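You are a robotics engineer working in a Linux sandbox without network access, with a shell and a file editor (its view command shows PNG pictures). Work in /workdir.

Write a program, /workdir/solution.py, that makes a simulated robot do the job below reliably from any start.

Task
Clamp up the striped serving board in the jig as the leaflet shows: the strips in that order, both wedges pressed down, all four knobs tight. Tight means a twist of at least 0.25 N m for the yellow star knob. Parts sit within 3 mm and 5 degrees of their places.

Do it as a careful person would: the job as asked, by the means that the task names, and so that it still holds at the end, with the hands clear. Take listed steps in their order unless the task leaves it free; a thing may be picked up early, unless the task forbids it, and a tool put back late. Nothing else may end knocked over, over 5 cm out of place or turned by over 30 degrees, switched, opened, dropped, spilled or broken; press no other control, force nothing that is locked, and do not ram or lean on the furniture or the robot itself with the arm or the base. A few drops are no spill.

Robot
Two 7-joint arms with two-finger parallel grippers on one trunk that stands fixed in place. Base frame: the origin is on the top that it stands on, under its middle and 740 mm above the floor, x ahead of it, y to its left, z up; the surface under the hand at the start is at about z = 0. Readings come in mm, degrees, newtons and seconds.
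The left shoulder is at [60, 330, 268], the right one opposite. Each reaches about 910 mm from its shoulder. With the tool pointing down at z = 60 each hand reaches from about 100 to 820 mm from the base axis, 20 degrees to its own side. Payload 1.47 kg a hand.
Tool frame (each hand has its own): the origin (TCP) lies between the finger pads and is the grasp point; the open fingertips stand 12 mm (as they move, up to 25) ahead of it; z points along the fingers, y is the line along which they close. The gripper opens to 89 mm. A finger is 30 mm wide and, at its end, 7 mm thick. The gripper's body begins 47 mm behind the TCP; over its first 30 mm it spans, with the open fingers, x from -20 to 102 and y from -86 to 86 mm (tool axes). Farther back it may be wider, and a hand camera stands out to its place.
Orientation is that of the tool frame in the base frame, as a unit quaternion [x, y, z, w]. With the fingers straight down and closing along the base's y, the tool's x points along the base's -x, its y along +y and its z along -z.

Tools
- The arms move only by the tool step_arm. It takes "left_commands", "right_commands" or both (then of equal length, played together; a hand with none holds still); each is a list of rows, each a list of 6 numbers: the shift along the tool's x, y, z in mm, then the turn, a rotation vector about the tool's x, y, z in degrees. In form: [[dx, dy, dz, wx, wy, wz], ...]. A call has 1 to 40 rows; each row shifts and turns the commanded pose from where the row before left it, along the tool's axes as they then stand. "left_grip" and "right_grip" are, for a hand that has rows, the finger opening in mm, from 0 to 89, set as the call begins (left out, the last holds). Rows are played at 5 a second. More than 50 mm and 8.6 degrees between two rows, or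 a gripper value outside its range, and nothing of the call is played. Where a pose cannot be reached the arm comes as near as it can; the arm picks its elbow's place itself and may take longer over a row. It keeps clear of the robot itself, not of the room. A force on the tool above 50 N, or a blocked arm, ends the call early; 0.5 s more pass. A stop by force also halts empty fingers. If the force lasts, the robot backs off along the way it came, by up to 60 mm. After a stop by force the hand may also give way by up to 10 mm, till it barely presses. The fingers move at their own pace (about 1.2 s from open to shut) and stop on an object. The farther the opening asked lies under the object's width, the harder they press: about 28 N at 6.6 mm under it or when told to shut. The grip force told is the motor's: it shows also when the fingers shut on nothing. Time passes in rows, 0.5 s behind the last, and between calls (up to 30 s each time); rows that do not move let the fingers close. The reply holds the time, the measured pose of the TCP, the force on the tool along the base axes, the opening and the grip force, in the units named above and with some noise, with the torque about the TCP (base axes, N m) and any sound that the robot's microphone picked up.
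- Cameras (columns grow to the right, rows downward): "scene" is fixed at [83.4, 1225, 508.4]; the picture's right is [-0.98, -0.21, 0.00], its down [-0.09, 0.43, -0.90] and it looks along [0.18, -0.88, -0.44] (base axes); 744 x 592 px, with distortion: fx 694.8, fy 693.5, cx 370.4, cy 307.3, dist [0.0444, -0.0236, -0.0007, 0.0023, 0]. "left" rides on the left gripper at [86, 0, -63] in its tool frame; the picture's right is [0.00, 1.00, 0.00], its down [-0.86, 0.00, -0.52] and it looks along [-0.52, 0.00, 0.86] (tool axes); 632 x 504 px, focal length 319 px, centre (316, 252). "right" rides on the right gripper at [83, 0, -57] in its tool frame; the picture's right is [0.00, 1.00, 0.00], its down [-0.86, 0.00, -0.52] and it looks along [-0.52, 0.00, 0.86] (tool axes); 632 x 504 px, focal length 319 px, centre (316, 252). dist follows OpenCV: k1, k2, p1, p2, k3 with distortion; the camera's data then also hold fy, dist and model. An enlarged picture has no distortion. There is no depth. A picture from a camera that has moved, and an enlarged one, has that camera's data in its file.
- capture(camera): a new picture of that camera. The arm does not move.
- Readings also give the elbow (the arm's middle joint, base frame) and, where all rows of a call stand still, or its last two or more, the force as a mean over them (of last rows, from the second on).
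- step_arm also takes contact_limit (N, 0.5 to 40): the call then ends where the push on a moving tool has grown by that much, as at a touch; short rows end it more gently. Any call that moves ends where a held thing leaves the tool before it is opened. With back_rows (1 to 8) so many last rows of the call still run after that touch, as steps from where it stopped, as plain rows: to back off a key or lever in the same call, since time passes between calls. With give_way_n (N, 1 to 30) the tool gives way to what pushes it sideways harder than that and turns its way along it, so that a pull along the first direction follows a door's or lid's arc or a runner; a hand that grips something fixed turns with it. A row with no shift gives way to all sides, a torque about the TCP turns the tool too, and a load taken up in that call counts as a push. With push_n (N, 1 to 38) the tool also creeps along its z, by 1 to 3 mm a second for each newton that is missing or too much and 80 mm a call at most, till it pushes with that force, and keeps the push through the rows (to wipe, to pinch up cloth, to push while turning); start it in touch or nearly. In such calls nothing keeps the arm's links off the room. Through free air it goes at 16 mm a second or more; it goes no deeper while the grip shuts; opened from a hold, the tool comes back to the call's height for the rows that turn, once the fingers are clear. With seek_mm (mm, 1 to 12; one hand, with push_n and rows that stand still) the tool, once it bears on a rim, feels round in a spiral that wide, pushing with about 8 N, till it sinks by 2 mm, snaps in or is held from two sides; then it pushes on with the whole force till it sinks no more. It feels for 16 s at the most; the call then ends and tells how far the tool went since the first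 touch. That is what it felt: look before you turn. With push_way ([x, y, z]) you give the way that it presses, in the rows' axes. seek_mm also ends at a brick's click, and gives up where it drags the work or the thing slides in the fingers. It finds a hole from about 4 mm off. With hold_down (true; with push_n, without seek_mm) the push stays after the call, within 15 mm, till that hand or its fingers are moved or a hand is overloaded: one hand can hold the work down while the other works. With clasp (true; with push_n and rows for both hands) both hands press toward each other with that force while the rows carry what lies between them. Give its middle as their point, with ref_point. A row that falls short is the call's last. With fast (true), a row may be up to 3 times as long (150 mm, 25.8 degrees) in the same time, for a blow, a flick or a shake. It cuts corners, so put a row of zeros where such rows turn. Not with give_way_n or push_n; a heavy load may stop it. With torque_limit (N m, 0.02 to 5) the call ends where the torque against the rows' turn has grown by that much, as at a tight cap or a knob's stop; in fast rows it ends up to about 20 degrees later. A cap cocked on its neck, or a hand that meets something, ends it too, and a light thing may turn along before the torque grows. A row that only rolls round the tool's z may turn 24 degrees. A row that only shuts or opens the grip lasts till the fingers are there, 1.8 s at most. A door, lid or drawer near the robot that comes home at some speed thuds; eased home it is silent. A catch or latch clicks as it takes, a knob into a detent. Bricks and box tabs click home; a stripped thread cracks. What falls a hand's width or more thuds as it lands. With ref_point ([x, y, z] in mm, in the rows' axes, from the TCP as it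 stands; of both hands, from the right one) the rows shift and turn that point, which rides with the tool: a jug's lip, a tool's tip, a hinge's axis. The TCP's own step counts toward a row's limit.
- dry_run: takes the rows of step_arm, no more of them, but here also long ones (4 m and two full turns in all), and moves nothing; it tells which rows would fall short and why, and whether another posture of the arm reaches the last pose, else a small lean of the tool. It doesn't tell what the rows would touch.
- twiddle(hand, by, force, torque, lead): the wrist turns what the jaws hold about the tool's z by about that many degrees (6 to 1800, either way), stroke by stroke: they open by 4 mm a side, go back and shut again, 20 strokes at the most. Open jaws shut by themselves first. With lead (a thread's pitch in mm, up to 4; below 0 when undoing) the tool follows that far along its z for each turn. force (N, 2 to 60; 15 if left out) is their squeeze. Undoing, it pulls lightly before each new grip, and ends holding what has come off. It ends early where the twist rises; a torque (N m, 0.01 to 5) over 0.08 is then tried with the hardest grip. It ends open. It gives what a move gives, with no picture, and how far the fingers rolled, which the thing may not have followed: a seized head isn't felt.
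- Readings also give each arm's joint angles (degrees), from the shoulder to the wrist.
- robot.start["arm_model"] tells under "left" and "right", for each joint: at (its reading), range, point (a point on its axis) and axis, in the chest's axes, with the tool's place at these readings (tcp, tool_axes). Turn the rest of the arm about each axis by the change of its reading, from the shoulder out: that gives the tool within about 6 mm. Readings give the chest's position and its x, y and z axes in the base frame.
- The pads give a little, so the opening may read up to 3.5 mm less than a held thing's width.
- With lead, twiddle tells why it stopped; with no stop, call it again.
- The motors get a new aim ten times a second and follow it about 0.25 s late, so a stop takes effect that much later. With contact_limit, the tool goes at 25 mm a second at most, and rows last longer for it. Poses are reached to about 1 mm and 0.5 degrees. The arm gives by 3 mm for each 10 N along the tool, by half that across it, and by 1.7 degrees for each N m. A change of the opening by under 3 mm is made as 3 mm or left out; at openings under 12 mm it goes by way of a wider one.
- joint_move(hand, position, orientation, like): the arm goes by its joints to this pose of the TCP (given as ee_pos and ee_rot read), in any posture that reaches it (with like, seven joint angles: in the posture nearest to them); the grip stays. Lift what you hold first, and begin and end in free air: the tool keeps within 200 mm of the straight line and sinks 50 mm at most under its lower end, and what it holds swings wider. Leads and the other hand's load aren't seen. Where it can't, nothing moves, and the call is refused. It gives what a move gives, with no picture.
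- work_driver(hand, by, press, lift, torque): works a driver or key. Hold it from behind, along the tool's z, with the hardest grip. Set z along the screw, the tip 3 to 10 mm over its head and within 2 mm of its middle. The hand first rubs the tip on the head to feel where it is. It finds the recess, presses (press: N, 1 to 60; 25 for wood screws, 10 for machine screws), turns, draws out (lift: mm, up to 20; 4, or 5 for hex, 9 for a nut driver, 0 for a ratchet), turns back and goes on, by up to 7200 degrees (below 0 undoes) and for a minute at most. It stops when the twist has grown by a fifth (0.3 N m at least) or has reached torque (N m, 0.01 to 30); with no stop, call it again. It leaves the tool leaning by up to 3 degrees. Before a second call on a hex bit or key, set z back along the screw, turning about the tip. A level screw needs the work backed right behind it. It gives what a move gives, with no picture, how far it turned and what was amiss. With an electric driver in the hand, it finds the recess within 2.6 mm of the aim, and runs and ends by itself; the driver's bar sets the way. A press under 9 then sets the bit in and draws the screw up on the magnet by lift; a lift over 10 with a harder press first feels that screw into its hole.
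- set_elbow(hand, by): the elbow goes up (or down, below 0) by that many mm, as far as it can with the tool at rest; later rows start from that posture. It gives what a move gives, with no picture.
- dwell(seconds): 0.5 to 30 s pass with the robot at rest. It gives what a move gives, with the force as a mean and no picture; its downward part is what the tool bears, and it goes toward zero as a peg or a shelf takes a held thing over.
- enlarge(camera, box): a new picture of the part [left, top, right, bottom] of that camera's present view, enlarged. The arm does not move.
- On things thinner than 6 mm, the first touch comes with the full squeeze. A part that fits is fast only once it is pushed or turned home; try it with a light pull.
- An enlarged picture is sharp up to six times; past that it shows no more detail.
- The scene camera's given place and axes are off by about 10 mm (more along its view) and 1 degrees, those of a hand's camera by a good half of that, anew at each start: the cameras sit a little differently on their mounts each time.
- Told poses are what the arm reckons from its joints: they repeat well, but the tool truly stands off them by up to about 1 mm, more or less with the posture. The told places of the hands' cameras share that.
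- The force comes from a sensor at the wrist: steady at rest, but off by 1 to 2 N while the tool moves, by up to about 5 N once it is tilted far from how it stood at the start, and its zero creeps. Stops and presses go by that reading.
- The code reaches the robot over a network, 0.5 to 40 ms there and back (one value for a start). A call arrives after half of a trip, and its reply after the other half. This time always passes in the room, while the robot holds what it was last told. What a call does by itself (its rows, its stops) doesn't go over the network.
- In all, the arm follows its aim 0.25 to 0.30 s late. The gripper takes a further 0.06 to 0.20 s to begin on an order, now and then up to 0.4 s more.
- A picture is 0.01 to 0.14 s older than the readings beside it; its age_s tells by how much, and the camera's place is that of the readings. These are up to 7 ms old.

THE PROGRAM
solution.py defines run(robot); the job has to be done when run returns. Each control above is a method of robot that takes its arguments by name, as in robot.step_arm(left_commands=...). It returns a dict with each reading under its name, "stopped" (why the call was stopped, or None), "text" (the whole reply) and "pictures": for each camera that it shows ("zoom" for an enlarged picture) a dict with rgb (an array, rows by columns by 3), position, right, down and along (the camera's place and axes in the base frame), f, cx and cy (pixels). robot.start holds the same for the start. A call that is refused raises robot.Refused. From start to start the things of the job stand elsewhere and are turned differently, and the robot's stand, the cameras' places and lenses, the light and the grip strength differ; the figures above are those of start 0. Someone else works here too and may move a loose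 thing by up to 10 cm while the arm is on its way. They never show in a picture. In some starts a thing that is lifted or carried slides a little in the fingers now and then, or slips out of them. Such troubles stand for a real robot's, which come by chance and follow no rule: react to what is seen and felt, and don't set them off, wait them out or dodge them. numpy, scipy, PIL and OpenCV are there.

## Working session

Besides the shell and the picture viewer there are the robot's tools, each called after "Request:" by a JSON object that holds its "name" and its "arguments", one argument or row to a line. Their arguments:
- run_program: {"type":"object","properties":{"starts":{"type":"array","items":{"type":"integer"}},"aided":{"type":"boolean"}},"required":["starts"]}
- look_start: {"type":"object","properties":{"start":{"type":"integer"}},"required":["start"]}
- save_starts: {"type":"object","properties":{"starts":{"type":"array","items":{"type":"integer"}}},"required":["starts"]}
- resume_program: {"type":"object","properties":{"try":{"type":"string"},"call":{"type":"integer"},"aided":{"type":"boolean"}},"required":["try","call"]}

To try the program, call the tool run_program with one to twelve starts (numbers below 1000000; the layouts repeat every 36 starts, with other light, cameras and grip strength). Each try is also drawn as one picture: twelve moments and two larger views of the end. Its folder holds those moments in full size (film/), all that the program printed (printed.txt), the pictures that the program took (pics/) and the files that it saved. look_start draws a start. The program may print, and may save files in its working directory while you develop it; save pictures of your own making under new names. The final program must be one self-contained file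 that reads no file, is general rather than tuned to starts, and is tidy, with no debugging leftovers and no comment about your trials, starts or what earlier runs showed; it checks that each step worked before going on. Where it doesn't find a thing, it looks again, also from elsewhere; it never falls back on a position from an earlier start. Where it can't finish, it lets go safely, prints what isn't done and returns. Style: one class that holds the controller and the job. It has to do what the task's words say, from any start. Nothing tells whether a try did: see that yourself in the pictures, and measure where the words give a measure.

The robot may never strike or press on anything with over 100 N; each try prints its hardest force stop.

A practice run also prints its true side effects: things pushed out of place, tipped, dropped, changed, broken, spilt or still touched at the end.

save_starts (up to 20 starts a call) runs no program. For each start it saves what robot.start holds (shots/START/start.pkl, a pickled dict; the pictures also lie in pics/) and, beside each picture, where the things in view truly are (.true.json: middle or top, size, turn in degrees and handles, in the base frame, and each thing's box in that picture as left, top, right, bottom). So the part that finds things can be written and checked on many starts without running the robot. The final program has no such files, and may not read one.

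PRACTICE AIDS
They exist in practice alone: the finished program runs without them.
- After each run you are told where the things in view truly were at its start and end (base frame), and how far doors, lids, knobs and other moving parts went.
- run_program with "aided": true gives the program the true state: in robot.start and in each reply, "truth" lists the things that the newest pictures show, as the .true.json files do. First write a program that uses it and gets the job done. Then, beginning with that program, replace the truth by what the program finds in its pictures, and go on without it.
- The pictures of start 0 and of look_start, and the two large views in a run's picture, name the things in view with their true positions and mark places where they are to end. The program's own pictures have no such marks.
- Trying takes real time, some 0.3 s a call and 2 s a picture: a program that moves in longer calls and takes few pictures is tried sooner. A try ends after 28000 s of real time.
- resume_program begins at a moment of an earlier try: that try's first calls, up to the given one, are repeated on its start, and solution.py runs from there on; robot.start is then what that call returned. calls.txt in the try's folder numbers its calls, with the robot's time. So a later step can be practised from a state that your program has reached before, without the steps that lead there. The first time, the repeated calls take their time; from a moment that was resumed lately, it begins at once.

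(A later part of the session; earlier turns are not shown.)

Request:
{"name": "run_program", "arguments": {
  "starts": [3,21,24,34,4,11,13,20],
  "aided": true
}}

```text
start 3: the program ran to its end; ended at 1503 s after 811 calls; force stops 0; side effects: none; picture: runs/024_start3/film.png
truly, at the start (base frame, mm): clamping jig middle [387.0, 150.0, 40.0], turned -90.0 degrees; cherry strip middle [345.0, 452.0, 13.0], turned 3.0 degrees; narrow maple strip middle [398.0, -32.0, 13.0], turned 5.0 degrees; walnut strip middle [342.0, 350.0, 13.0], turned 2.0 degrees; wide maple strip middle [446.0, 524.0, 13.0], turned 8.0 degrees; walnut strip middle [371.0, 600.0, 13.0], turned 177.0 degrees; narrow maple strip middle [273.0, 389.0, 13.0], turned 178.0 degrees; cherry strip middle [400.0, -91.0, 13.0], turned 5.0 degrees; pressure bar middle [356.0, -159.0, 22.0], turned -6.0 degrees; wedge middle [184.0, 214.0, 7.0], turned -54.0 degrees; oak clamping bar middle [432.0, -217.0, 9.0], turned -87.0 degrees; wedge middle [115.0, -160.0, 7.0], turned -139.0 degrees; oak clamping bar middle [316.0, -318.0, 9.0], turned -79.0 degrees; yellow star knob middle [160.0, 310.0, 11.0], turned 22.0 degrees; yellow star knob middle [56.0, 154.0, 11.0], turned 51.0 degrees; yellow star knob middle [157.0, 119.0, 11.0], turned -130.0 degrees
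truly, at the end (base frame, mm): clamping jig middle [387.0, 150.0, 40.0], turned -90.0 degrees; cherry strip middle [352.0, 151.0, 41.0], turned -90.0 degrees; narrow maple strip middle [449.0, 149.0, 40.0], turned 90.0 degrees; walnut strip middle [433.0, 149.0, 41.0], turned -90.0 degrees; wide maple strip middle [410.0, 151.0, 41.0], turned 90.0 degrees; walnut strip middle [387.0, 151.0, 41.0], turned 90.0 degrees; narrow maple strip middle [371.0, 149.0, 41.0], turned 90.0 degrees; cherry strip middle [468.0, 150.0, 40.0], turned 90.0 degrees; pressure bar middle [330.0, 152.0, 50.0], turned 90.0 degrees; wedge middle [309.0, 201.0, 59.0], turned -90.0 degrees; oak clamping bar middle [388.0, 247.0, 62.0], turned 90.0 degrees; wedge middle [308.0, 100.0, 59.0], turned -90.0 degrees; oak clamping bar middle [386.0, 54.0, 62.0], turned -90.0 degrees; yellow star knob middle [160.0, 310.0, 11.0], turned 22.0 degrees; yellow star knob middle [495.0, 247.0, 82.0], turned 76.0 degrees; yellow star knob middle [278.0, 54.0, 84.0], turned -177.0 degrees
Laying strip 3: the part slipped out of the fingers.
Laying strip 3: the walnut strip isn't where it was seen.
Starting a knob: the arm fell short.
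Starting a knob: the arm fell short.
Starting a knob: the arm fell short.
Starting a knob: the arm fell short.
Starting a knob: the arm fell short.
Starting a knob: the arm fell short.
Starting a knob: the arm fell short.
Not done: starting a knob; running a knob down; running a knob down; pressing a wedge again; pressing a wedge again; tightening a knob; tightening a knob; tightening a knob; tightening a knob

start 21: the program ran to its end; ended at 1703 s after 887 calls; force stops 0; side effects: none; picture: runs/024_start21/film.png
truly, at the start (base frame, mm): clamping jig middle [387.0, 250.0, 40.0], turned -90.0 degrees; cherry strip middle [392.0, 513.0, 13.0], turned 4.0 degrees; narrow maple strip middle [370.0, 40.0, 13.0], turned 0.0 degrees; walnut strip middle [373.0, 445.0, 13.0], turned 6.0 degrees; wide maple strip middle [402.0, 605.0, 13.0], turned 2.0 degrees; walnut strip middle [460.0, 735.0, 13.0], turned -40.0 degrees; narrow maple strip middle [151.0, 506.0, 13.0], turned 105.0 degrees; cherry strip middle [377.0, -8.0, 13.0], turned 3.0 degrees; pressure bar middle [370.0, -60.0, 22.0], turned 0.0 degrees; wedge middle [410.0, 72.0, 7.0], turned -95.0 degrees; oak clamping bar middle [382.0, -101.0, 9.0], turned -90.0 degrees; wedge middle [144.0, 256.0, 7.0], turned 2.0 degrees; oak clamping bar middle [408.0, -276.0, 9.0], turned -134.0 degrees; yellow star knob middle [215.0, 244.0, 11.0], turned 116.0 degrees; yellow star knob middle [206.0, 15.0, 11.0], turned 111.0 degrees; wedge stand middle [210.0, 125.0, 15.0], turned -90.0 degrees
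truly, at the end (base frame, mm): clamping jig middle [387.0, 248.0, 40.0], turned -90.0 degrees; cherry strip middle [468.0, 248.0, 40.0], turned 90.0 degrees; narrow maple strip middle [371.0, 249.0, 40.0], turned 90.0 degrees; walnut strip middle [387.0, 248.0, 40.0], turned -90.0 degrees; wide maple strip middle [410.0, 249.0, 40.0], turned -90.0 degrees; walnut strip middle [433.0, 249.0, 40.0], turned -90.0 degrees; narrow maple strip middle [449.0, 249.0, 40.0], turned -90.0 degrees; cherry strip middle [352.0, 249.0, 40.0], turned 90.0 degrees; pressure bar middle [330.0, 249.0, 50.0], turned -90.0 degrees; wedge middle [308.0, 200.0, 59.0], turned -90.0 degrees; oak clamping bar middle [388.0, 346.0, 62.0], turned -91.0 degrees; wedge middle [309.0, 300.0, 59.0], turned -90.0 degrees; oak clamping bar middle [387.0, 152.0, 62.0], turned 90.0 degrees; yellow star knob middle [278.0, 152.0, 82.0], turned 140.0 degrees; yellow star knob middle [494.0, 151.0, 82.0], turned 143.0 degrees; yellow star knob middle [279.0, 346.0, 82.0], turned 118.0 degrees
Starting a knob: the part slipped out of the fingers.

start 24: the program ran to its end; ended at 1409 s after 729 calls; force stops 0; side effects: none; picture: runs/024_start24/film.png
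truly, at the start (base frame, mm): clamping jig middle [435.0, -59.0, 40.0], turned 78.0 degrees; cherry strip middle [421.0, 280.0, 13.0], turned -2.0 degrees; narrow maple strip middle [370.0, -260.0, 13.0], turned 0.0 degrees; walnut strip middle [375.0, 149.0, 13.0], turned -2.0 degrees; wide maple strip middle [348.0, 335.0, 13.0], turned -3.0 degrees; walnut strip middle [384.0, 451.0, 13.0], turned 145.0 degrees; narrow maple strip middle [434.0, 224.0, 13.0], turned -4.0 degrees; cherry strip middle [428.0, -312.0, 13.0], turned -5.0 degrees; pressure bar middle [370.0, -360.0, 22.0], turned 0.0 degrees; wedge middle [202.0, -342.0, 7.0], turned 169.0 degrees; oak clamping bar middle [275.0, -538.0, 9.0], turned -93.0 degrees; wedge middle [139.0, -238.0, 30.0], turned 123.0 degrees; oak clamping bar middle [424.0, -418.0, 9.0], turned 85.0 degrees; yellow star knob middle [194.0, -81.0, 11.0], turned -115.0 degrees; yellow star knob middle [86.0, 195.0, 11.0], turned -136.0 degrees; yellow star knob middle [124.0, -56.0, 11.0], turned 37.0 degrees
truly, at the end (base frame, mm): clamping jig middle [435.0, -60.0, 40.0], turned 78.0 degrees; cherry strip middle [469.0, -67.0, 41.0], turned -102.0 degrees; narrow maple strip middle [450.0, -62.0, 41.0], turned -102.0 degrees; walnut strip middle [390.0, -50.0, 40.0], turned -102.0 degrees; wide maple strip middle [412.0, -55.0, 40.0], turned -102.0 degrees; walnut strip middle [435.0, -59.0, 41.0], turned -102.0 degrees; narrow maple strip middle [374.0, -45.0, 40.0], turned 78.0 degrees; cherry strip middle [356.0, -42.0, 40.0], turned -102.0 degrees; pressure bar middle [490.0, -71.0, 50.0], turned -102.0 degrees; wedge middle [522.0, -26.0, 58.0], turned 78.0 degrees; oak clamping bar middle [455.0, 34.0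, 62.0], turned -102.0 degrees; wedge middle [501.0, -124.0, 59.0], turned 78.0 degrees; oak clamping bar middle [414.0, -154.0, 62.0], turned -103.0 degrees; yellow star knob middle [561.0, 12.0, 82.0], turned 153.0 degrees; yellow star knob middle [350.0, 58.0, 82.0], turned -140.0 degrees; yellow star knob middle [309.0, -131.0, 82.0], turned 60.0 degrees

start 34: the program ran to its end; ended at 534 s after 313 calls; force stops 0; side effects: none; picture: runs/024_start34/film.png
truly, at the start (base frame, mm): clamping jig middle [437.0, 297.0, 40.0], turned 177.0 degrees; cherry strip middle [306.0, 558.0, 13.0], turned -2.0 degrees; narrow maple strip middle [370.0, 40.0, 13.0], turned 0.0 degrees; walnut strip middle [391.0, 460.0, 13.0], turned -1.0 degrees; wide maple strip middle [334.0, 613.0, 13.0], turned 4.0 degrees; walnut strip middle [489.0, 667.0, 13.0], turned 178.0 degrees; narrow maple strip middle [374.0, 498.0, 13.0], turned 1.0 degrees; cherry strip middle [385.0, 94.0, 13.0], turned -7.0 degrees; pressure bar middle [394.0, -5.0, 22.0], turned -6.0 degrees; wedge middle [128.0, 76.0, 7.0], turned -97.0 degrees; oak clamping bar middle [385.0, -106.0, 9.0], turned -88.0 degrees; wedge middle [53.0, 132.0, 7.0], turned 69.0 degrees; oak clamping bar middle [342.0, -223.0, 9.0], turned 111.0 degrees; yellow star knob middle [178.0, 422.0, 11.0], turned 149.0 degrees; yellow star knob middle [148.0, 500.0, 11.0], turned -90.0 degrees; yellow star knob middle [174.0, 263.0, 11.0], turned 150.0 degrees
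truly, at the end (base frame, mm): clamping jig middle [437.0, 297.0, 40.0], turned 177.0 degrees; cherry strip middle [433.0, 216.0, 41.0], turned -3.0 degrees; narrow maple strip middle [434.0, 235.0, 41.0], turned -3.0 degrees; walnut strip middle [438.0, 297.0, 41.0], turned -3.0 degrees; wide maple strip middle [437.0, 274.0, 41.0], turned -3.0 degrees; walnut strip middle [436.0, 251.0, 41.0], turned 177.0 degrees; narrow maple strip middle [439.0, 313.0, 41.0], turned -3.0 degrees; cherry strip middle [390.0, 150.0, 13.0], turned -2.0 degrees; pressure bar middle [394.0, -5.0, 22.0], turned -6.0 degrees; wedge middle [128.0, 76.0, 7.0], turned -97.0 degrees; oak clamping bar middle [385.0, -106.0, 9.0], turned -88.0 degrees; wedge middle [53.0, 132.0, 7.0], turned 69.0 degrees; oak clamping bar middle [342.0, -223.0, 9.0], turned 111.0 degrees; yellow star knob middle [178.0, 422.0, 11.0], turned 149.0 degrees; yellow star knob middle [148.0, 500.0, 11.0], turned -90.0 degrees; yellow star knob middle [174.0, 263.0, 11.0], turned 150.0 degrees
Laying strip 1: the part slipped out of the fingers.
Laying strip 4: the part slipped out of the fingers.
Laying strip 7: no cherry strip can be taken.
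Laying strip 7: no cherry strip can be taken.
Laying strip 7: no cherry strip can be taken.
Laying strip 7: no cherry strip can be taken.
Laying strip 7: no cherry strip can be taken.
Laying strip 7: no cherry strip can be taken.
Laying strip 7: no cherry strip can be taken.
Not done: laying strip 7; laying the pressure bar; setting a wedge; setting a wedge; pressing a wedge; pressing a wedge; laying an oak bar; laying an oak bar; starting a knob; running a knob down; starting a knob; running a knob down; running a knob down; starting a knob; running a knob down; starting a knob; running a knob down; running a knob down; pressing a wedge again; pressing a wedge again; tightening a knob; tightening a knob; tightening a knob; tightening a knob

start 4: the program ran to its end; ended at 1649 s after 865 calls; force stops 0; side effects: none; picture: runs/024_start4/film.png
truly, at the start (base frame, mm): clamping jig middle [426.0, 217.0, 40.0], turned -9.0 degrees; cherry strip middle [215.0, 582.0, 13.0], turned 175.0 degrees; narrow maple strip middle [370.0, 40.0, 13.0], turned 0.0 degrees; walnut strip middle [469.0, 422.0, 13.0], turned 10.0 degrees; wide maple strip middle [401.0, 653.0, 13.0], turned 1.0 degrees; walnut strip middle [414.0, 702.0, 13.0], turned -177.0 degrees; narrow maple strip middle [285.0, 486.0, 13.0], turned -1.0 degrees; cherry strip middle [430.0, -6.0, 13.0], turned -1.0 degrees; pressure bar middle [342.0, -71.0, 22.0], turned 10.0 degrees; wedge middle [133.0, 47.0, 7.0], turned 112.0 degrees; oak clamping bar middle [398.0, -149.0, 9.0], turned -87.0 degrees; wedge middle [87.0, 180.0, 7.0], turned -135.0 degrees; oak clamping bar middle [392.0, -249.0, 9.0], turned -91.0 degrees; yellow star knob middle [186.0, 244.0, 11.0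], turned -121.0 degrees; yellow star knob middle [273.0, 411.0, 11.0], turned -127.0 degrees; yellow star knob middle [169.0, 349.0, 11.0], turned 59.0 degrees
truly, at the end (base frame, mm): clamping jig middle [427.0, 218.0, 40.0], turned -9.0 degrees; cherry strip middle [421.0, 183.0, 41.0], turned 171.0 degrees; narrow maple strip middle [436.0, 279.0, 40.0], turned -9.0 degrees; walnut strip middle [434.0, 263.0, 40.0], turned -9.0 degrees; wide maple strip middle [431.0, 240.0, 40.0], turned -9.0 degrees; walnut strip middle [427.0, 218.0, 41.0], turned 171.0 degrees; narrow maple strip middle [424.0, 202.0, 41.0], turned -9.0 degrees; cherry strip middle [440.0, 297.0, 40.0], turned 171.0 degrees; pressure bar middle [417.0, 162.0, 50.0], turned -9.0 degrees; wedge middle [366.0, 148.0, 59.0], turned -9.0 degrees; oak clamping bar middle [331.0, 233.0, 62.0], turned -9.0 degrees; wedge middle [465.0, 133.0, 59.0], turned -9.0 degrees; oak clamping bar middle [522.0, 202.0, 62.0], turned 171.0 degrees; yellow star knob middle [506.0, 96.0, 82.0], turned 173.0 degrees; yellow star knob middle [347.0, 339.0, 82.0], turned 28.0 degrees; yellow star knob middle [314.0, 126.0, 82.0], turned -50.0 degrees

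start 11: the program ran to its end; ended at 1611 s after 826 calls; force stops 0; side effects: none; picture: runs/024_start11/film.png
truly, at the start (base frame, mm): clamping jig middle [417.0, -13.0, 40.0], turned -171.0 degrees; cherry strip middle [370.0, 260.0, 13.0], turned 0.0 degrees; narrow maple strip middle [377.0, -255.0, 13.0], turned -4.0 degrees; walnut strip middle [432.0, 191.0, 13.0], turned -14.0 degrees; wide maple strip middle [462.0, 311.0, 13.0], turned 3.0 degrees; walnut strip middle [207.0, 438.0, 13.0], turned -163.0 degrees; narrow maple strip middle [98.0, 218.0, 13.0], turned 5.0 degrees; cherry strip middle [364.0, -301.0, 13.0], turned 0.0 degrees; pressure bar middle [408.0, -342.0, 22.0], turned 2.0 degrees; oak clamping bar middle [372.0, -399.0, 9.0], turned -89.0 degrees; wedge middle [107.0, -131.0, 7.0], turned 98.0 degrees; oak clamping bar middle [376.0, -539.0, 9.0], turned -142.0 degrees; yellow star knob middle [202.0, 138.0, 11.0], turned -150.0 degrees; yellow star knob middle [162.0, 50.0, 11.0], turned -38.0 degrees; yellow star knob middle [178.0, -324.0, 11.0], turned 165.0 degrees; yellow star knob middle [441.0, -196.0, 11.0], turned -85.0 degrees
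truly, at the end (base frame, mm): clamping jig middle [417.0, -13.0, 40.0], turned -171.0 degrees; cherry strip middle [429.0, -93.0, 40.0], turned 9.0 degrees; narrow maple strip middle [426.0, -75.0, 40.0], turned -171.0 degrees; walnut strip middle [424.0, -59.0, 40.0], turned 9.0 degrees; wide maple strip middle [421.0, -36.0, 40.0], turned -172.0 degrees; walnut strip middle [417.0, -13.0, 40.0], turned -172.0 degrees; narrow maple strip middle [415.0, 3.0, 40.0], turned 8.0 degrees; cherry strip middle [412.0, 21.0, 40.0], turned 8.0 degrees; pressure bar middle [410.0, 43.0, 50.0], turned 8.0 degrees; wedge middle [356.0, 57.0, 59.0], turned -171.0 degrees; oak clamping bar middle [513.0, 2.0, 62.0], turned 8.0 degrees; wedge middle [456.0, 71.0, 59.0], turned -171.0 degrees; oak clamping bar middle [322.0, -28.0, 62.0], turned -171.0 degrees; yellow star knob middle [305.0, 79.0, 82.0], turned 58.0 degrees; yellow star knob middle [497.0, 108.0, 82.0], turned -101.0 degrees; yellow star knob middle [337.0, -134.0, 82.0], turned 120.0 degrees
Laying strip 2: the narrow maple strip isn't where it was seen.

start 13: the program ran to its end; ended at 1821 s after 1081 calls; force stops 0; side effects: none; picture: runs/024_start13/film.png
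truly, at the start (base frame, mm): clamping jig middle [412.0, -157.0, 40.0], turned 176.0 degrees; cherry strip middle [370.0, 160.0, 13.0], turned 0.0 degrees; narrow maple strip middle [405.0, -334.0, 13.0], turned -5.0 degrees; walnut strip middle [133.0, 77.0, 13.0], turned -89.0 degrees; wide maple strip middle [251.0, 347.0, 13.0], turned 9.0 degrees; walnut strip middle [376.0, 283.0, 13.0], turned -3.0 degrees; narrow maple strip middle [378.0, 91.0, 13.0], turned -171.0 degrees; cherry strip middle [300.0, -398.0, 13.0], turned -1.0 degrees; pressure bar middle [515.0, -623.0, 22.0], turned 4.0 degrees; wedge middle [77.0, -94.0, 7.0], turned 55.0 degrees; oak clamping bar middle [313.0, -458.0, 9.0], turned -83.0 degrees; wedge middle [73.0, -175.0, 7.0], turned -77.0 degrees; oak clamping bar middle [370.0, -533.0, 9.0], turned -93.0 degrees; yellow star knob middle [395.0, 222.0, 11.0], turned 14.0 degrees; yellow star knob middle [198.0, 146.0, 11.0], turned -57.0 degrees; yellow star knob middle [194.0, 25.0, 11.0], turned 74.0 degrees
truly, at the end (base frame, mm): clamping jig middle [415.0, -161.0, 40.0], turned 176.0 degrees; cherry strip middle [410.0, -242.0, 40.0], turned 176.0 degrees; narrow maple strip middle [417.0, -145.0, 41.0], turned -4.0 degrees; walnut strip middle [413.0, -207.0, 41.0], turned 176.0 degrees; wide maple strip middle [412.0, -184.0, 41.0], turned -4.0 degrees; walnut strip middle [415.0, -161.0, 41.0], turned -4.0 degrees; narrow maple strip middle [410.0, -223.0, 41.0], turned -4.0 degrees; cherry strip middle [418.0, -126.0, 41.0], turned -4.0 degrees; pressure bar middle [419.0, -104.0, 50.0], turned -4.0 degrees; wedge middle [470.0, -87.0, 59.0], turned 176.0 degrees; oak clamping bar middle [319.0, -154.0, 62.0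], turned -4.0 degrees; wedge middle [371.0, -80.0, 59.0], turned 176.0 degrees; oak clamping bar middle [511.0, -168.0, 62.0], turned 176.0 degrees; yellow star knob middle [402.0, 215.0, 12.0], turned 25.0 degrees; yellow star knob middle [504.0, -275.0, 82.0], turned -79.0 degrees; yellow star knob middle [519.0, -60.0, 83.0], turned -150.0 degrees
Starting a knob: no knob is to be seen.
Starting a knob: no knob is to be seen.
Starting a knob: no knob is to be seen.
Starting a knob: no knob is to be seen.
Starting a knob: no knob is to be seen.
Starting a knob: no knob is to be seen.
Starting a knob: no knob is to be seen.
Not done: starting a knob; running a knob down; running a knob down; pressing a wedge again; pressing a wedge again; tightening a knob; tightening a knob; tightening a knob; tightening a knob

start 20: the program ran to its end; ended at 1668 s after 904 calls; force stops 0; side effects: none; picture: runs/024_start20/film.png
truly, at the start (base frame, mm): clamping jig middle [429.0, 248.0, 40.0], turned -8.0 degrees; cherry strip middle [405.0, 624.0, 13.0], turned -179.0 degrees; narrow maple strip middle [451.0, 71.0, 13.0], turned 4.0 degrees; walnut strip middle [379.0, 456.0, 13.0], turned 4.0 degrees; wide maple strip middle [429.0, 779.0, 13.0], turned -176.0 degrees; walnut strip middle [263.0, 685.0, 13.0], turned 8.0 degrees; narrow maple strip middle [427.0, 552.0, 13.0], turned -6.0 degrees; cherry strip middle [351.0, -12.0, 13.0], turned 2.0 degrees; pressure bar middle [418.0, -63.0, 22.0], turned 1.0 degrees; wedge middle [166.0, -2.0, 7.0], turned 126.0 degrees; oak clamping bar middle [312.0, -125.0, 9.0], turned -95.0 degrees; wedge middle [206.0, 362.0, 7.0], turned -123.0 degrees; oak clamping bar middle [268.0, -225.0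, 9.0], turned 79.0 degrees; yellow star knob middle [178.0, 440.0, 11.0], turned 57.0 degrees; yellow star knob middle [126.0, 521.0, 11.0], turned 61.0 degrees; yellow star knob middle [191.0, 284.0, 11.0], turned -175.0 degrees
truly, at the end (base frame, mm): clamping jig middle [429.0, 247.0, 40.0], turned -8.0 degrees; cherry strip middle [441.0, 327.0, 40.0], turned 172.0 degrees; narrow maple strip middle [428.0, 231.0, 40.0], turned -8.0 degrees; walnut strip middle [429.0, 247.0, 40.0], turned -8.0 degrees; wide maple strip middle [433.0, 270.0, 40.0], turned -8.0 degrees; walnut strip middle [436.0, 292.0, 40.0], turned 172.0 degrees; narrow maple strip middle [437.0, 308.0, 40.0], turned 172.0 degrees; cherry strip middle [425.0, 212.0, 40.0], turned 172.0 degrees; pressure bar middle [422.0, 191.0, 50.0], turned -8.0 degrees; wedge middle [369.0, 176.0, 59.0], turned -8.0 degrees; oak clamping bar middle [331.0, 259.0, 62.0], turned 172.0 degrees; wedge middle [468.0, 163.0, 59.0], turned -8.0 degrees; oak clamping bar middle [525.0, 234.0, 62.0], turned 173.0 degrees; yellow star knob middle [510.0, 127.0, 82.0], turned -120.0 degrees; yellow star knob middle [347.0, 367.0, 82.0], turned 134.0 degrees; yellow star knob middle [539.0, 341.0, 82.0], turned 51.0 degrees
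Starting a knob: the fingers met something.
```

```bash
cd /workdir; ls; ls runs | tail -20; wc -l src/*.py
```

```text
dev
pics
runs
shots
solution.py
src
start0
019_start8
020_start0
021_start15
022_start15
023_start0
023_start16
023_start21
023_start24
023_start25
023_start3
023_start34
023_start6
024_start11
024_start13
024_start20
024_start21
024_start24
024_start3
024_start34
024_start4
  123 src/a_geometry.py
  107 src/b_robot.py
  129 src/c_things.py
  198 src/d_views.py
  184 src/e_parts.py
   82 src/f_plans.py
  899 src/g_job.py
 1722 total
```

```bash
cd /workdir; cat src/a_geometry.py src/b_robot.py
```

```text
"""Clamp up a striped serving board in its jig with two arms and their hand cameras.

Lengths are in mm, angles in degrees; a pose is a 4 x 4 matrix.
"""
from itertools import product
from types import SimpleNamespace as Record

import cv2
import numpy as np
from scipy.optimize import least_squares
from scipy.spatial import ConvexHull
from scipy.spatial.transform import Rotation

HANDS = ("left", "right")
inv = np.linalg.inv
norm = np.linalg.norm


# ---------------------------------------------------------------- poses and boxes

def pose(rot, pos):
    rot = np.asarray(rot, float)
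    out = np.zeros(rot.shape[:-2] + (4, 4))
    out[..., :3, :3], out[..., :3, 3], out[..., 3, 3] = rot, pos, 1
    return out


def shift(x=0.0, y=0.0, z=0.0):
    return pose(np.eye(3), (x, y, z))


def turn(x=0.0, y=0.0, z=0.0):
    return pose(Rotation.from_rotvec((x, y, z), degrees=True).as_matrix(), 0)


def twist(six):
    """The pose for a shift and a rotation vector."""
    return shift(*six[:3]) @ turn(*six[3:])


def untwist(frame):
    return np.r_[frame[:3, 3], Rotation.from_matrix(frame[:3, :3]).as_rotvec(degrees=True)]


def moved(frame, points):
    return np.asarray(points, float) @ frame[:3, :3].T + frame[:3, 3]


def raised(frames, height):
    return shift(z=height) @ frames


def withdrawn(tools, distance):
    """Tool poses moved along their pads, as nearly upward as that can be."""
    across = tools[..., :3, 1]
    way = (0, 0, 1) - across * across[..., 2:]
    out = tools.copy()
    out[..., :3, 3] += distance * way / np.maximum(norm(way, axis=-1, keepdims=True), 1e-6)
    return out


def apart(frame, other):
    """The distance and the angle between two poses."""
    change = untwist(inv(frame) @ other)
    return norm(change[:3]), norm(change[3:])


def downward(yaw=0.0, tilt=0.0):
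    """Fingers down, the camera's side toward yaw; a tilt swings the fingers to that side."""
    return turn(z=yaw) @ turn(x=180) @ turn(y=tilt)


def block(x, y, z):
    """A box from its three ranges: the pose of its middle and its half sizes."""
    ranges = np.array([x, y, z], float)
    return shift(*ranges.mean(1)), np.ptp(ranges, axis=1) / 2


def post(x, y, radius, z):
    """An upright cylinder as four boxes that make an octagon."""
    middle, half = block((-radius, radius), (-0.42 * radius, 0.42 * radius), z)
    return [(shift(x, y) @ turn(z=a) @ middle, half) for a in (0, 45, 90, 135)]


def carried(frame, boxes):
    return [(frame @ middle, half) for middle, half in boxes]


def grown(boxes, margin):
    return [(middle, half + margin) for middle, half in boxes]


def cube(half):
    return block(*[(-half, half)] * 3)


def corners(box):
    return moved(box[0], np.array(list(product((-1, 1), repeat=3))) * box[1])


def clearance(frames, body, obstacles):
    """For each frame, how far the body's boxes stay from the obstacles (separating axes)."""
    frames = np.reshape(frames, (-1, 4, 4))
    least = np.full(len(frames), 50.0)
    if not (len(frames) and obstacles):
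        return least
    here, a = frames[:, None] @ np.array([b[0] for b in body]), np.array([b[1] for b in body])
    there, b = inv(np.array([o[0] for o in obstacles])), np.array([o[1] for o in obstacles])
    offset = (here[..., 3] @ there[:, :3].reshape(-1, 4).T).reshape(len(frames), len(a), -1, 3)
    near = np.maximum(abs(offset) - b, 0) ** 2 @ np.ones(3) < (norm(a, axis=1)[:, None] + 50) ** 2
    n, i, k = np.nonzero(near)
    rot, offset = there[k, :3, :3] @ here[n, i, :3, :3], offset[n, i, k]
    own, other = rot.transpose(0, 2, 1), np.broadcast_to(np.eye(3), rot.shape)
    crossed = np.cross(own[:, :, None], other[:, None]).reshape(-1, 9, 3)
    axes = np.concatenate([own, other, crossed], 1)
    gap = (abs(axes @ offset[..., None]) - abs(axes @ rot) @ a[i, :, None]
           - abs(axes) @ b[k, :, None])[..., 0]
    length = norm(axes, axis=2)
    gap = np.where(length > 0.05, gap / np.maximum(length, 0.05), -np.inf)
    np.minimum.at(least, n, gap.max(1, initial=-np.inf))
    return least


# ---------------------------------------------------------------- the robot

SELF_MARGIN = 20  # the room that the robot keeps between a hand and its other parts


def other_hand(hand):
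    return HANDS[hand == HANDS[0]]


def fingertip(opening):
    """How far the fingertips stand ahead of the TCP; the fingers swing on 55 mm links."""
    return np.sqrt(55 ** 2 - (opening / 2 - 9) ** 2) - 30


def hand_boxes(opening):
    """Finger plates, their ribs and hinges, then knuckles, body, camera and wrist."""
    tip, pad, knuckle = fingertip(opening), opening / 2, 54 + 0.36 * opening
    fingers = [block((-wide, wide), (side * pad, side * (pad + thick)), (tip - far, tip - near))
               for wide, thick, near, far in ((15, 7.2, 0, 40), (10, 13.3, 8, 40), (15, 22, 40, 60))
               for side in (-1, 1)]
    return fingers + [block((-15, 15), (-knuckle, knuckle), (-72, -35)),
                      block((-35, 35), (-53, 53), (-150, -47)),
                      block((-60, 75), (-20, 20), (-135, -80)),
                      block((66, 108), (-20, 20), (-95, -50)),
                      block((-42, 42), (-42, 42), (-290, -150))]


def stand_boxes(shoulders, margin):
    """The mast between the arms, and their columns with a margin."""
    boxes = post(0, 0, 47, (0, 50)) + [block((-120, 50), (-26, 26), (50, 118))]
    boxes += carried(shift(z=100) @ turn(y=-18), [block((-22, 22), (-22, 22), (0, 900))])
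    for x, y, z in shoulders:
        boxes += post(x, y, 64, (0, 12)) + post(x, y, 48 + margin, (12, z + 50))
    return boxes


def forward(arm, joints):
    """Tool poses, joint points and joint axes for many postures."""
    angles = np.radians(np.atleast_2d(joints) - arm.at)[..., None, None]
    skew = np.cross(np.eye(3), arm.axis[:, None])
    rot = np.eye(3) + np.sin(angles) * skew + (1 - np.cos(angles)) * (skew @ skew)
    links = pose(rot, arm.point - (rot @ arm.point[..., None])[..., 0])
    for k in range(1, 7):
        links[:, k] = links[:, k - 1] @ links[:, k]
    rot = links[..., :3, :3]
    return (links[:, 6] @ arm.tool, (rot @ arm.point[..., None])[..., 0] + links[..., :3, 3],
            (rot @ arm.axis[..., None])[..., 0])


def tool_error(arm, joints, zeros):
    """How the tool stands off its told pose when the joints' zeros are off by these angles."""
    told, true = forward(arm, [joints, joints + zeros])[0]
    return inv(told) @ true


def link_spots(arm, joints):
    """Poses along the upper arm, the forearm and the wrist, for many postures."""
    points = forward(arm, joints)[1]
    spots = [points[:, a] + share * (points[:, b] - points[:, a])
             for a, b, shares in ((1, 2, (0.35, 0.7, 1)), (3, 4, (0, 0.25, 0.5, 0.75, 1)),
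                                  (5, 6, (1,))) for share in shares]
    return pose(np.tile(np.eye(3), (len(points), len(spots), 1, 1)), np.stack(spots, 1))


def arm_boxes(arm, joints, margin):
    """An arm's links and its shoulder, which bulges to one side, with a margin."""
    x, y, z = arm.point[0]
    bulge = -65 * np.sign(y) * forward(arm, joints)[2][0, 1]
    return ([(spot, cube(48 + margin)[1]) for spot in link_spots(arm, joints)[0]]
            + [box for dx, dy, _ in (0 * bulge, bulge)
               for box in post(x + dx, y + dy, 55 + margin, (z - 60 - margin, z + 160))])


def natural_posture(arm, goals):
    """A first guess with the elbow up, the arm facing the wrist and the hand turned as asked."""
    wrist = goals[:, :3, 3] - 247 * goals[:, :3, 2] - arm.point[0]
    joints = np.tile([0.0, -10, 0, 120, 0, 60, 0], (len(goals), 1))
    joints[:, 0] = np.degrees(np.arctan2(wrist[:, 1], wrist[:, 0])) * arm.axis[0, 2]
    tool, _, axes = forward(arm, joints)
    rest = tool[:, :3, :3].transpose(0, 2, 1) @ goals[:, :3, :3]
    roll = np.arctan2(rest[:, 1, 0] - rest[:, 0, 1], rest[:, 0, 0] + rest[:, 1, 1])
    joints[:, 6] = np.degrees(roll) * np.sign((axes[:, 6] * tool[:, :3, 2]).sum(1))
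    return joints


def inverse(arm, goals, seeds=None):
    """Postures for many tool poses, and what each costs (infinite if out of reach)."""
    goals = np.reshape(goals, (-1, 4, 4))
    joints = natural_posture(arm, goals) if seeds is None else np.zeros((len(goals), 7)) + seeds
    low, high = arm.range[:, 0] + 4, arm.range[:, 1] - 4
    for step in range(45):
        joints = np.clip(joints, low, high)
        tool, points, axes = forward(arm, joints)
        swing = Rotation.from_matrix(goals[:, :3, :3] @ tool[:, :3, :3].transpose(0, 2, 1))
        miss = np.c_[goals[:, :3, 3] - tool[:, :3, 3], 200 * swing.as_rotvec()]
        jac = np.concatenate([np.cross(axes, tool[:, None, :3, 3] - points), 200 * axes], 2)
        cramped = np.maximum(joints - high + 25, 0) + np.minimum(joints - low - 25, 0)
        wish = -np.radians(0.4 * cramped + joints * [0, 0, 0.25, 0, 0.05, 0, 0]) * (step < 36)
        rest = miss - np.einsum("njk,nj->nk", jac, wish)
        pull = np.linalg.solve(jac.transpose(0, 2, 1) @ jac + 40 * np.eye(6), rest[..., None])
        change = np.degrees(wish + (jac @ pull)[..., 0])
        joints = joints + change / np.maximum(abs(change).max(1, keepdims=True) / 20, 1)
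    stretch = norm(points[:, 4] - points[:, 0], axis=1)
    cost = (((cramped / 25) ** 2).sum(1) + (joints[:, 2] / 90) ** 2 + (joints[:, 4] / 150) ** 2
            + np.maximum(1 - abs(joints[:, 5]) / 20, 0) + np.maximum(stretch - 600, 0) / 30)
    good = (norm(miss, axis=1) < 1) & (stretch < 642) & (points[:, 3, 2] > 200)
    return np.clip(joints, low, high), np.where(good, cost, np.inf)
```

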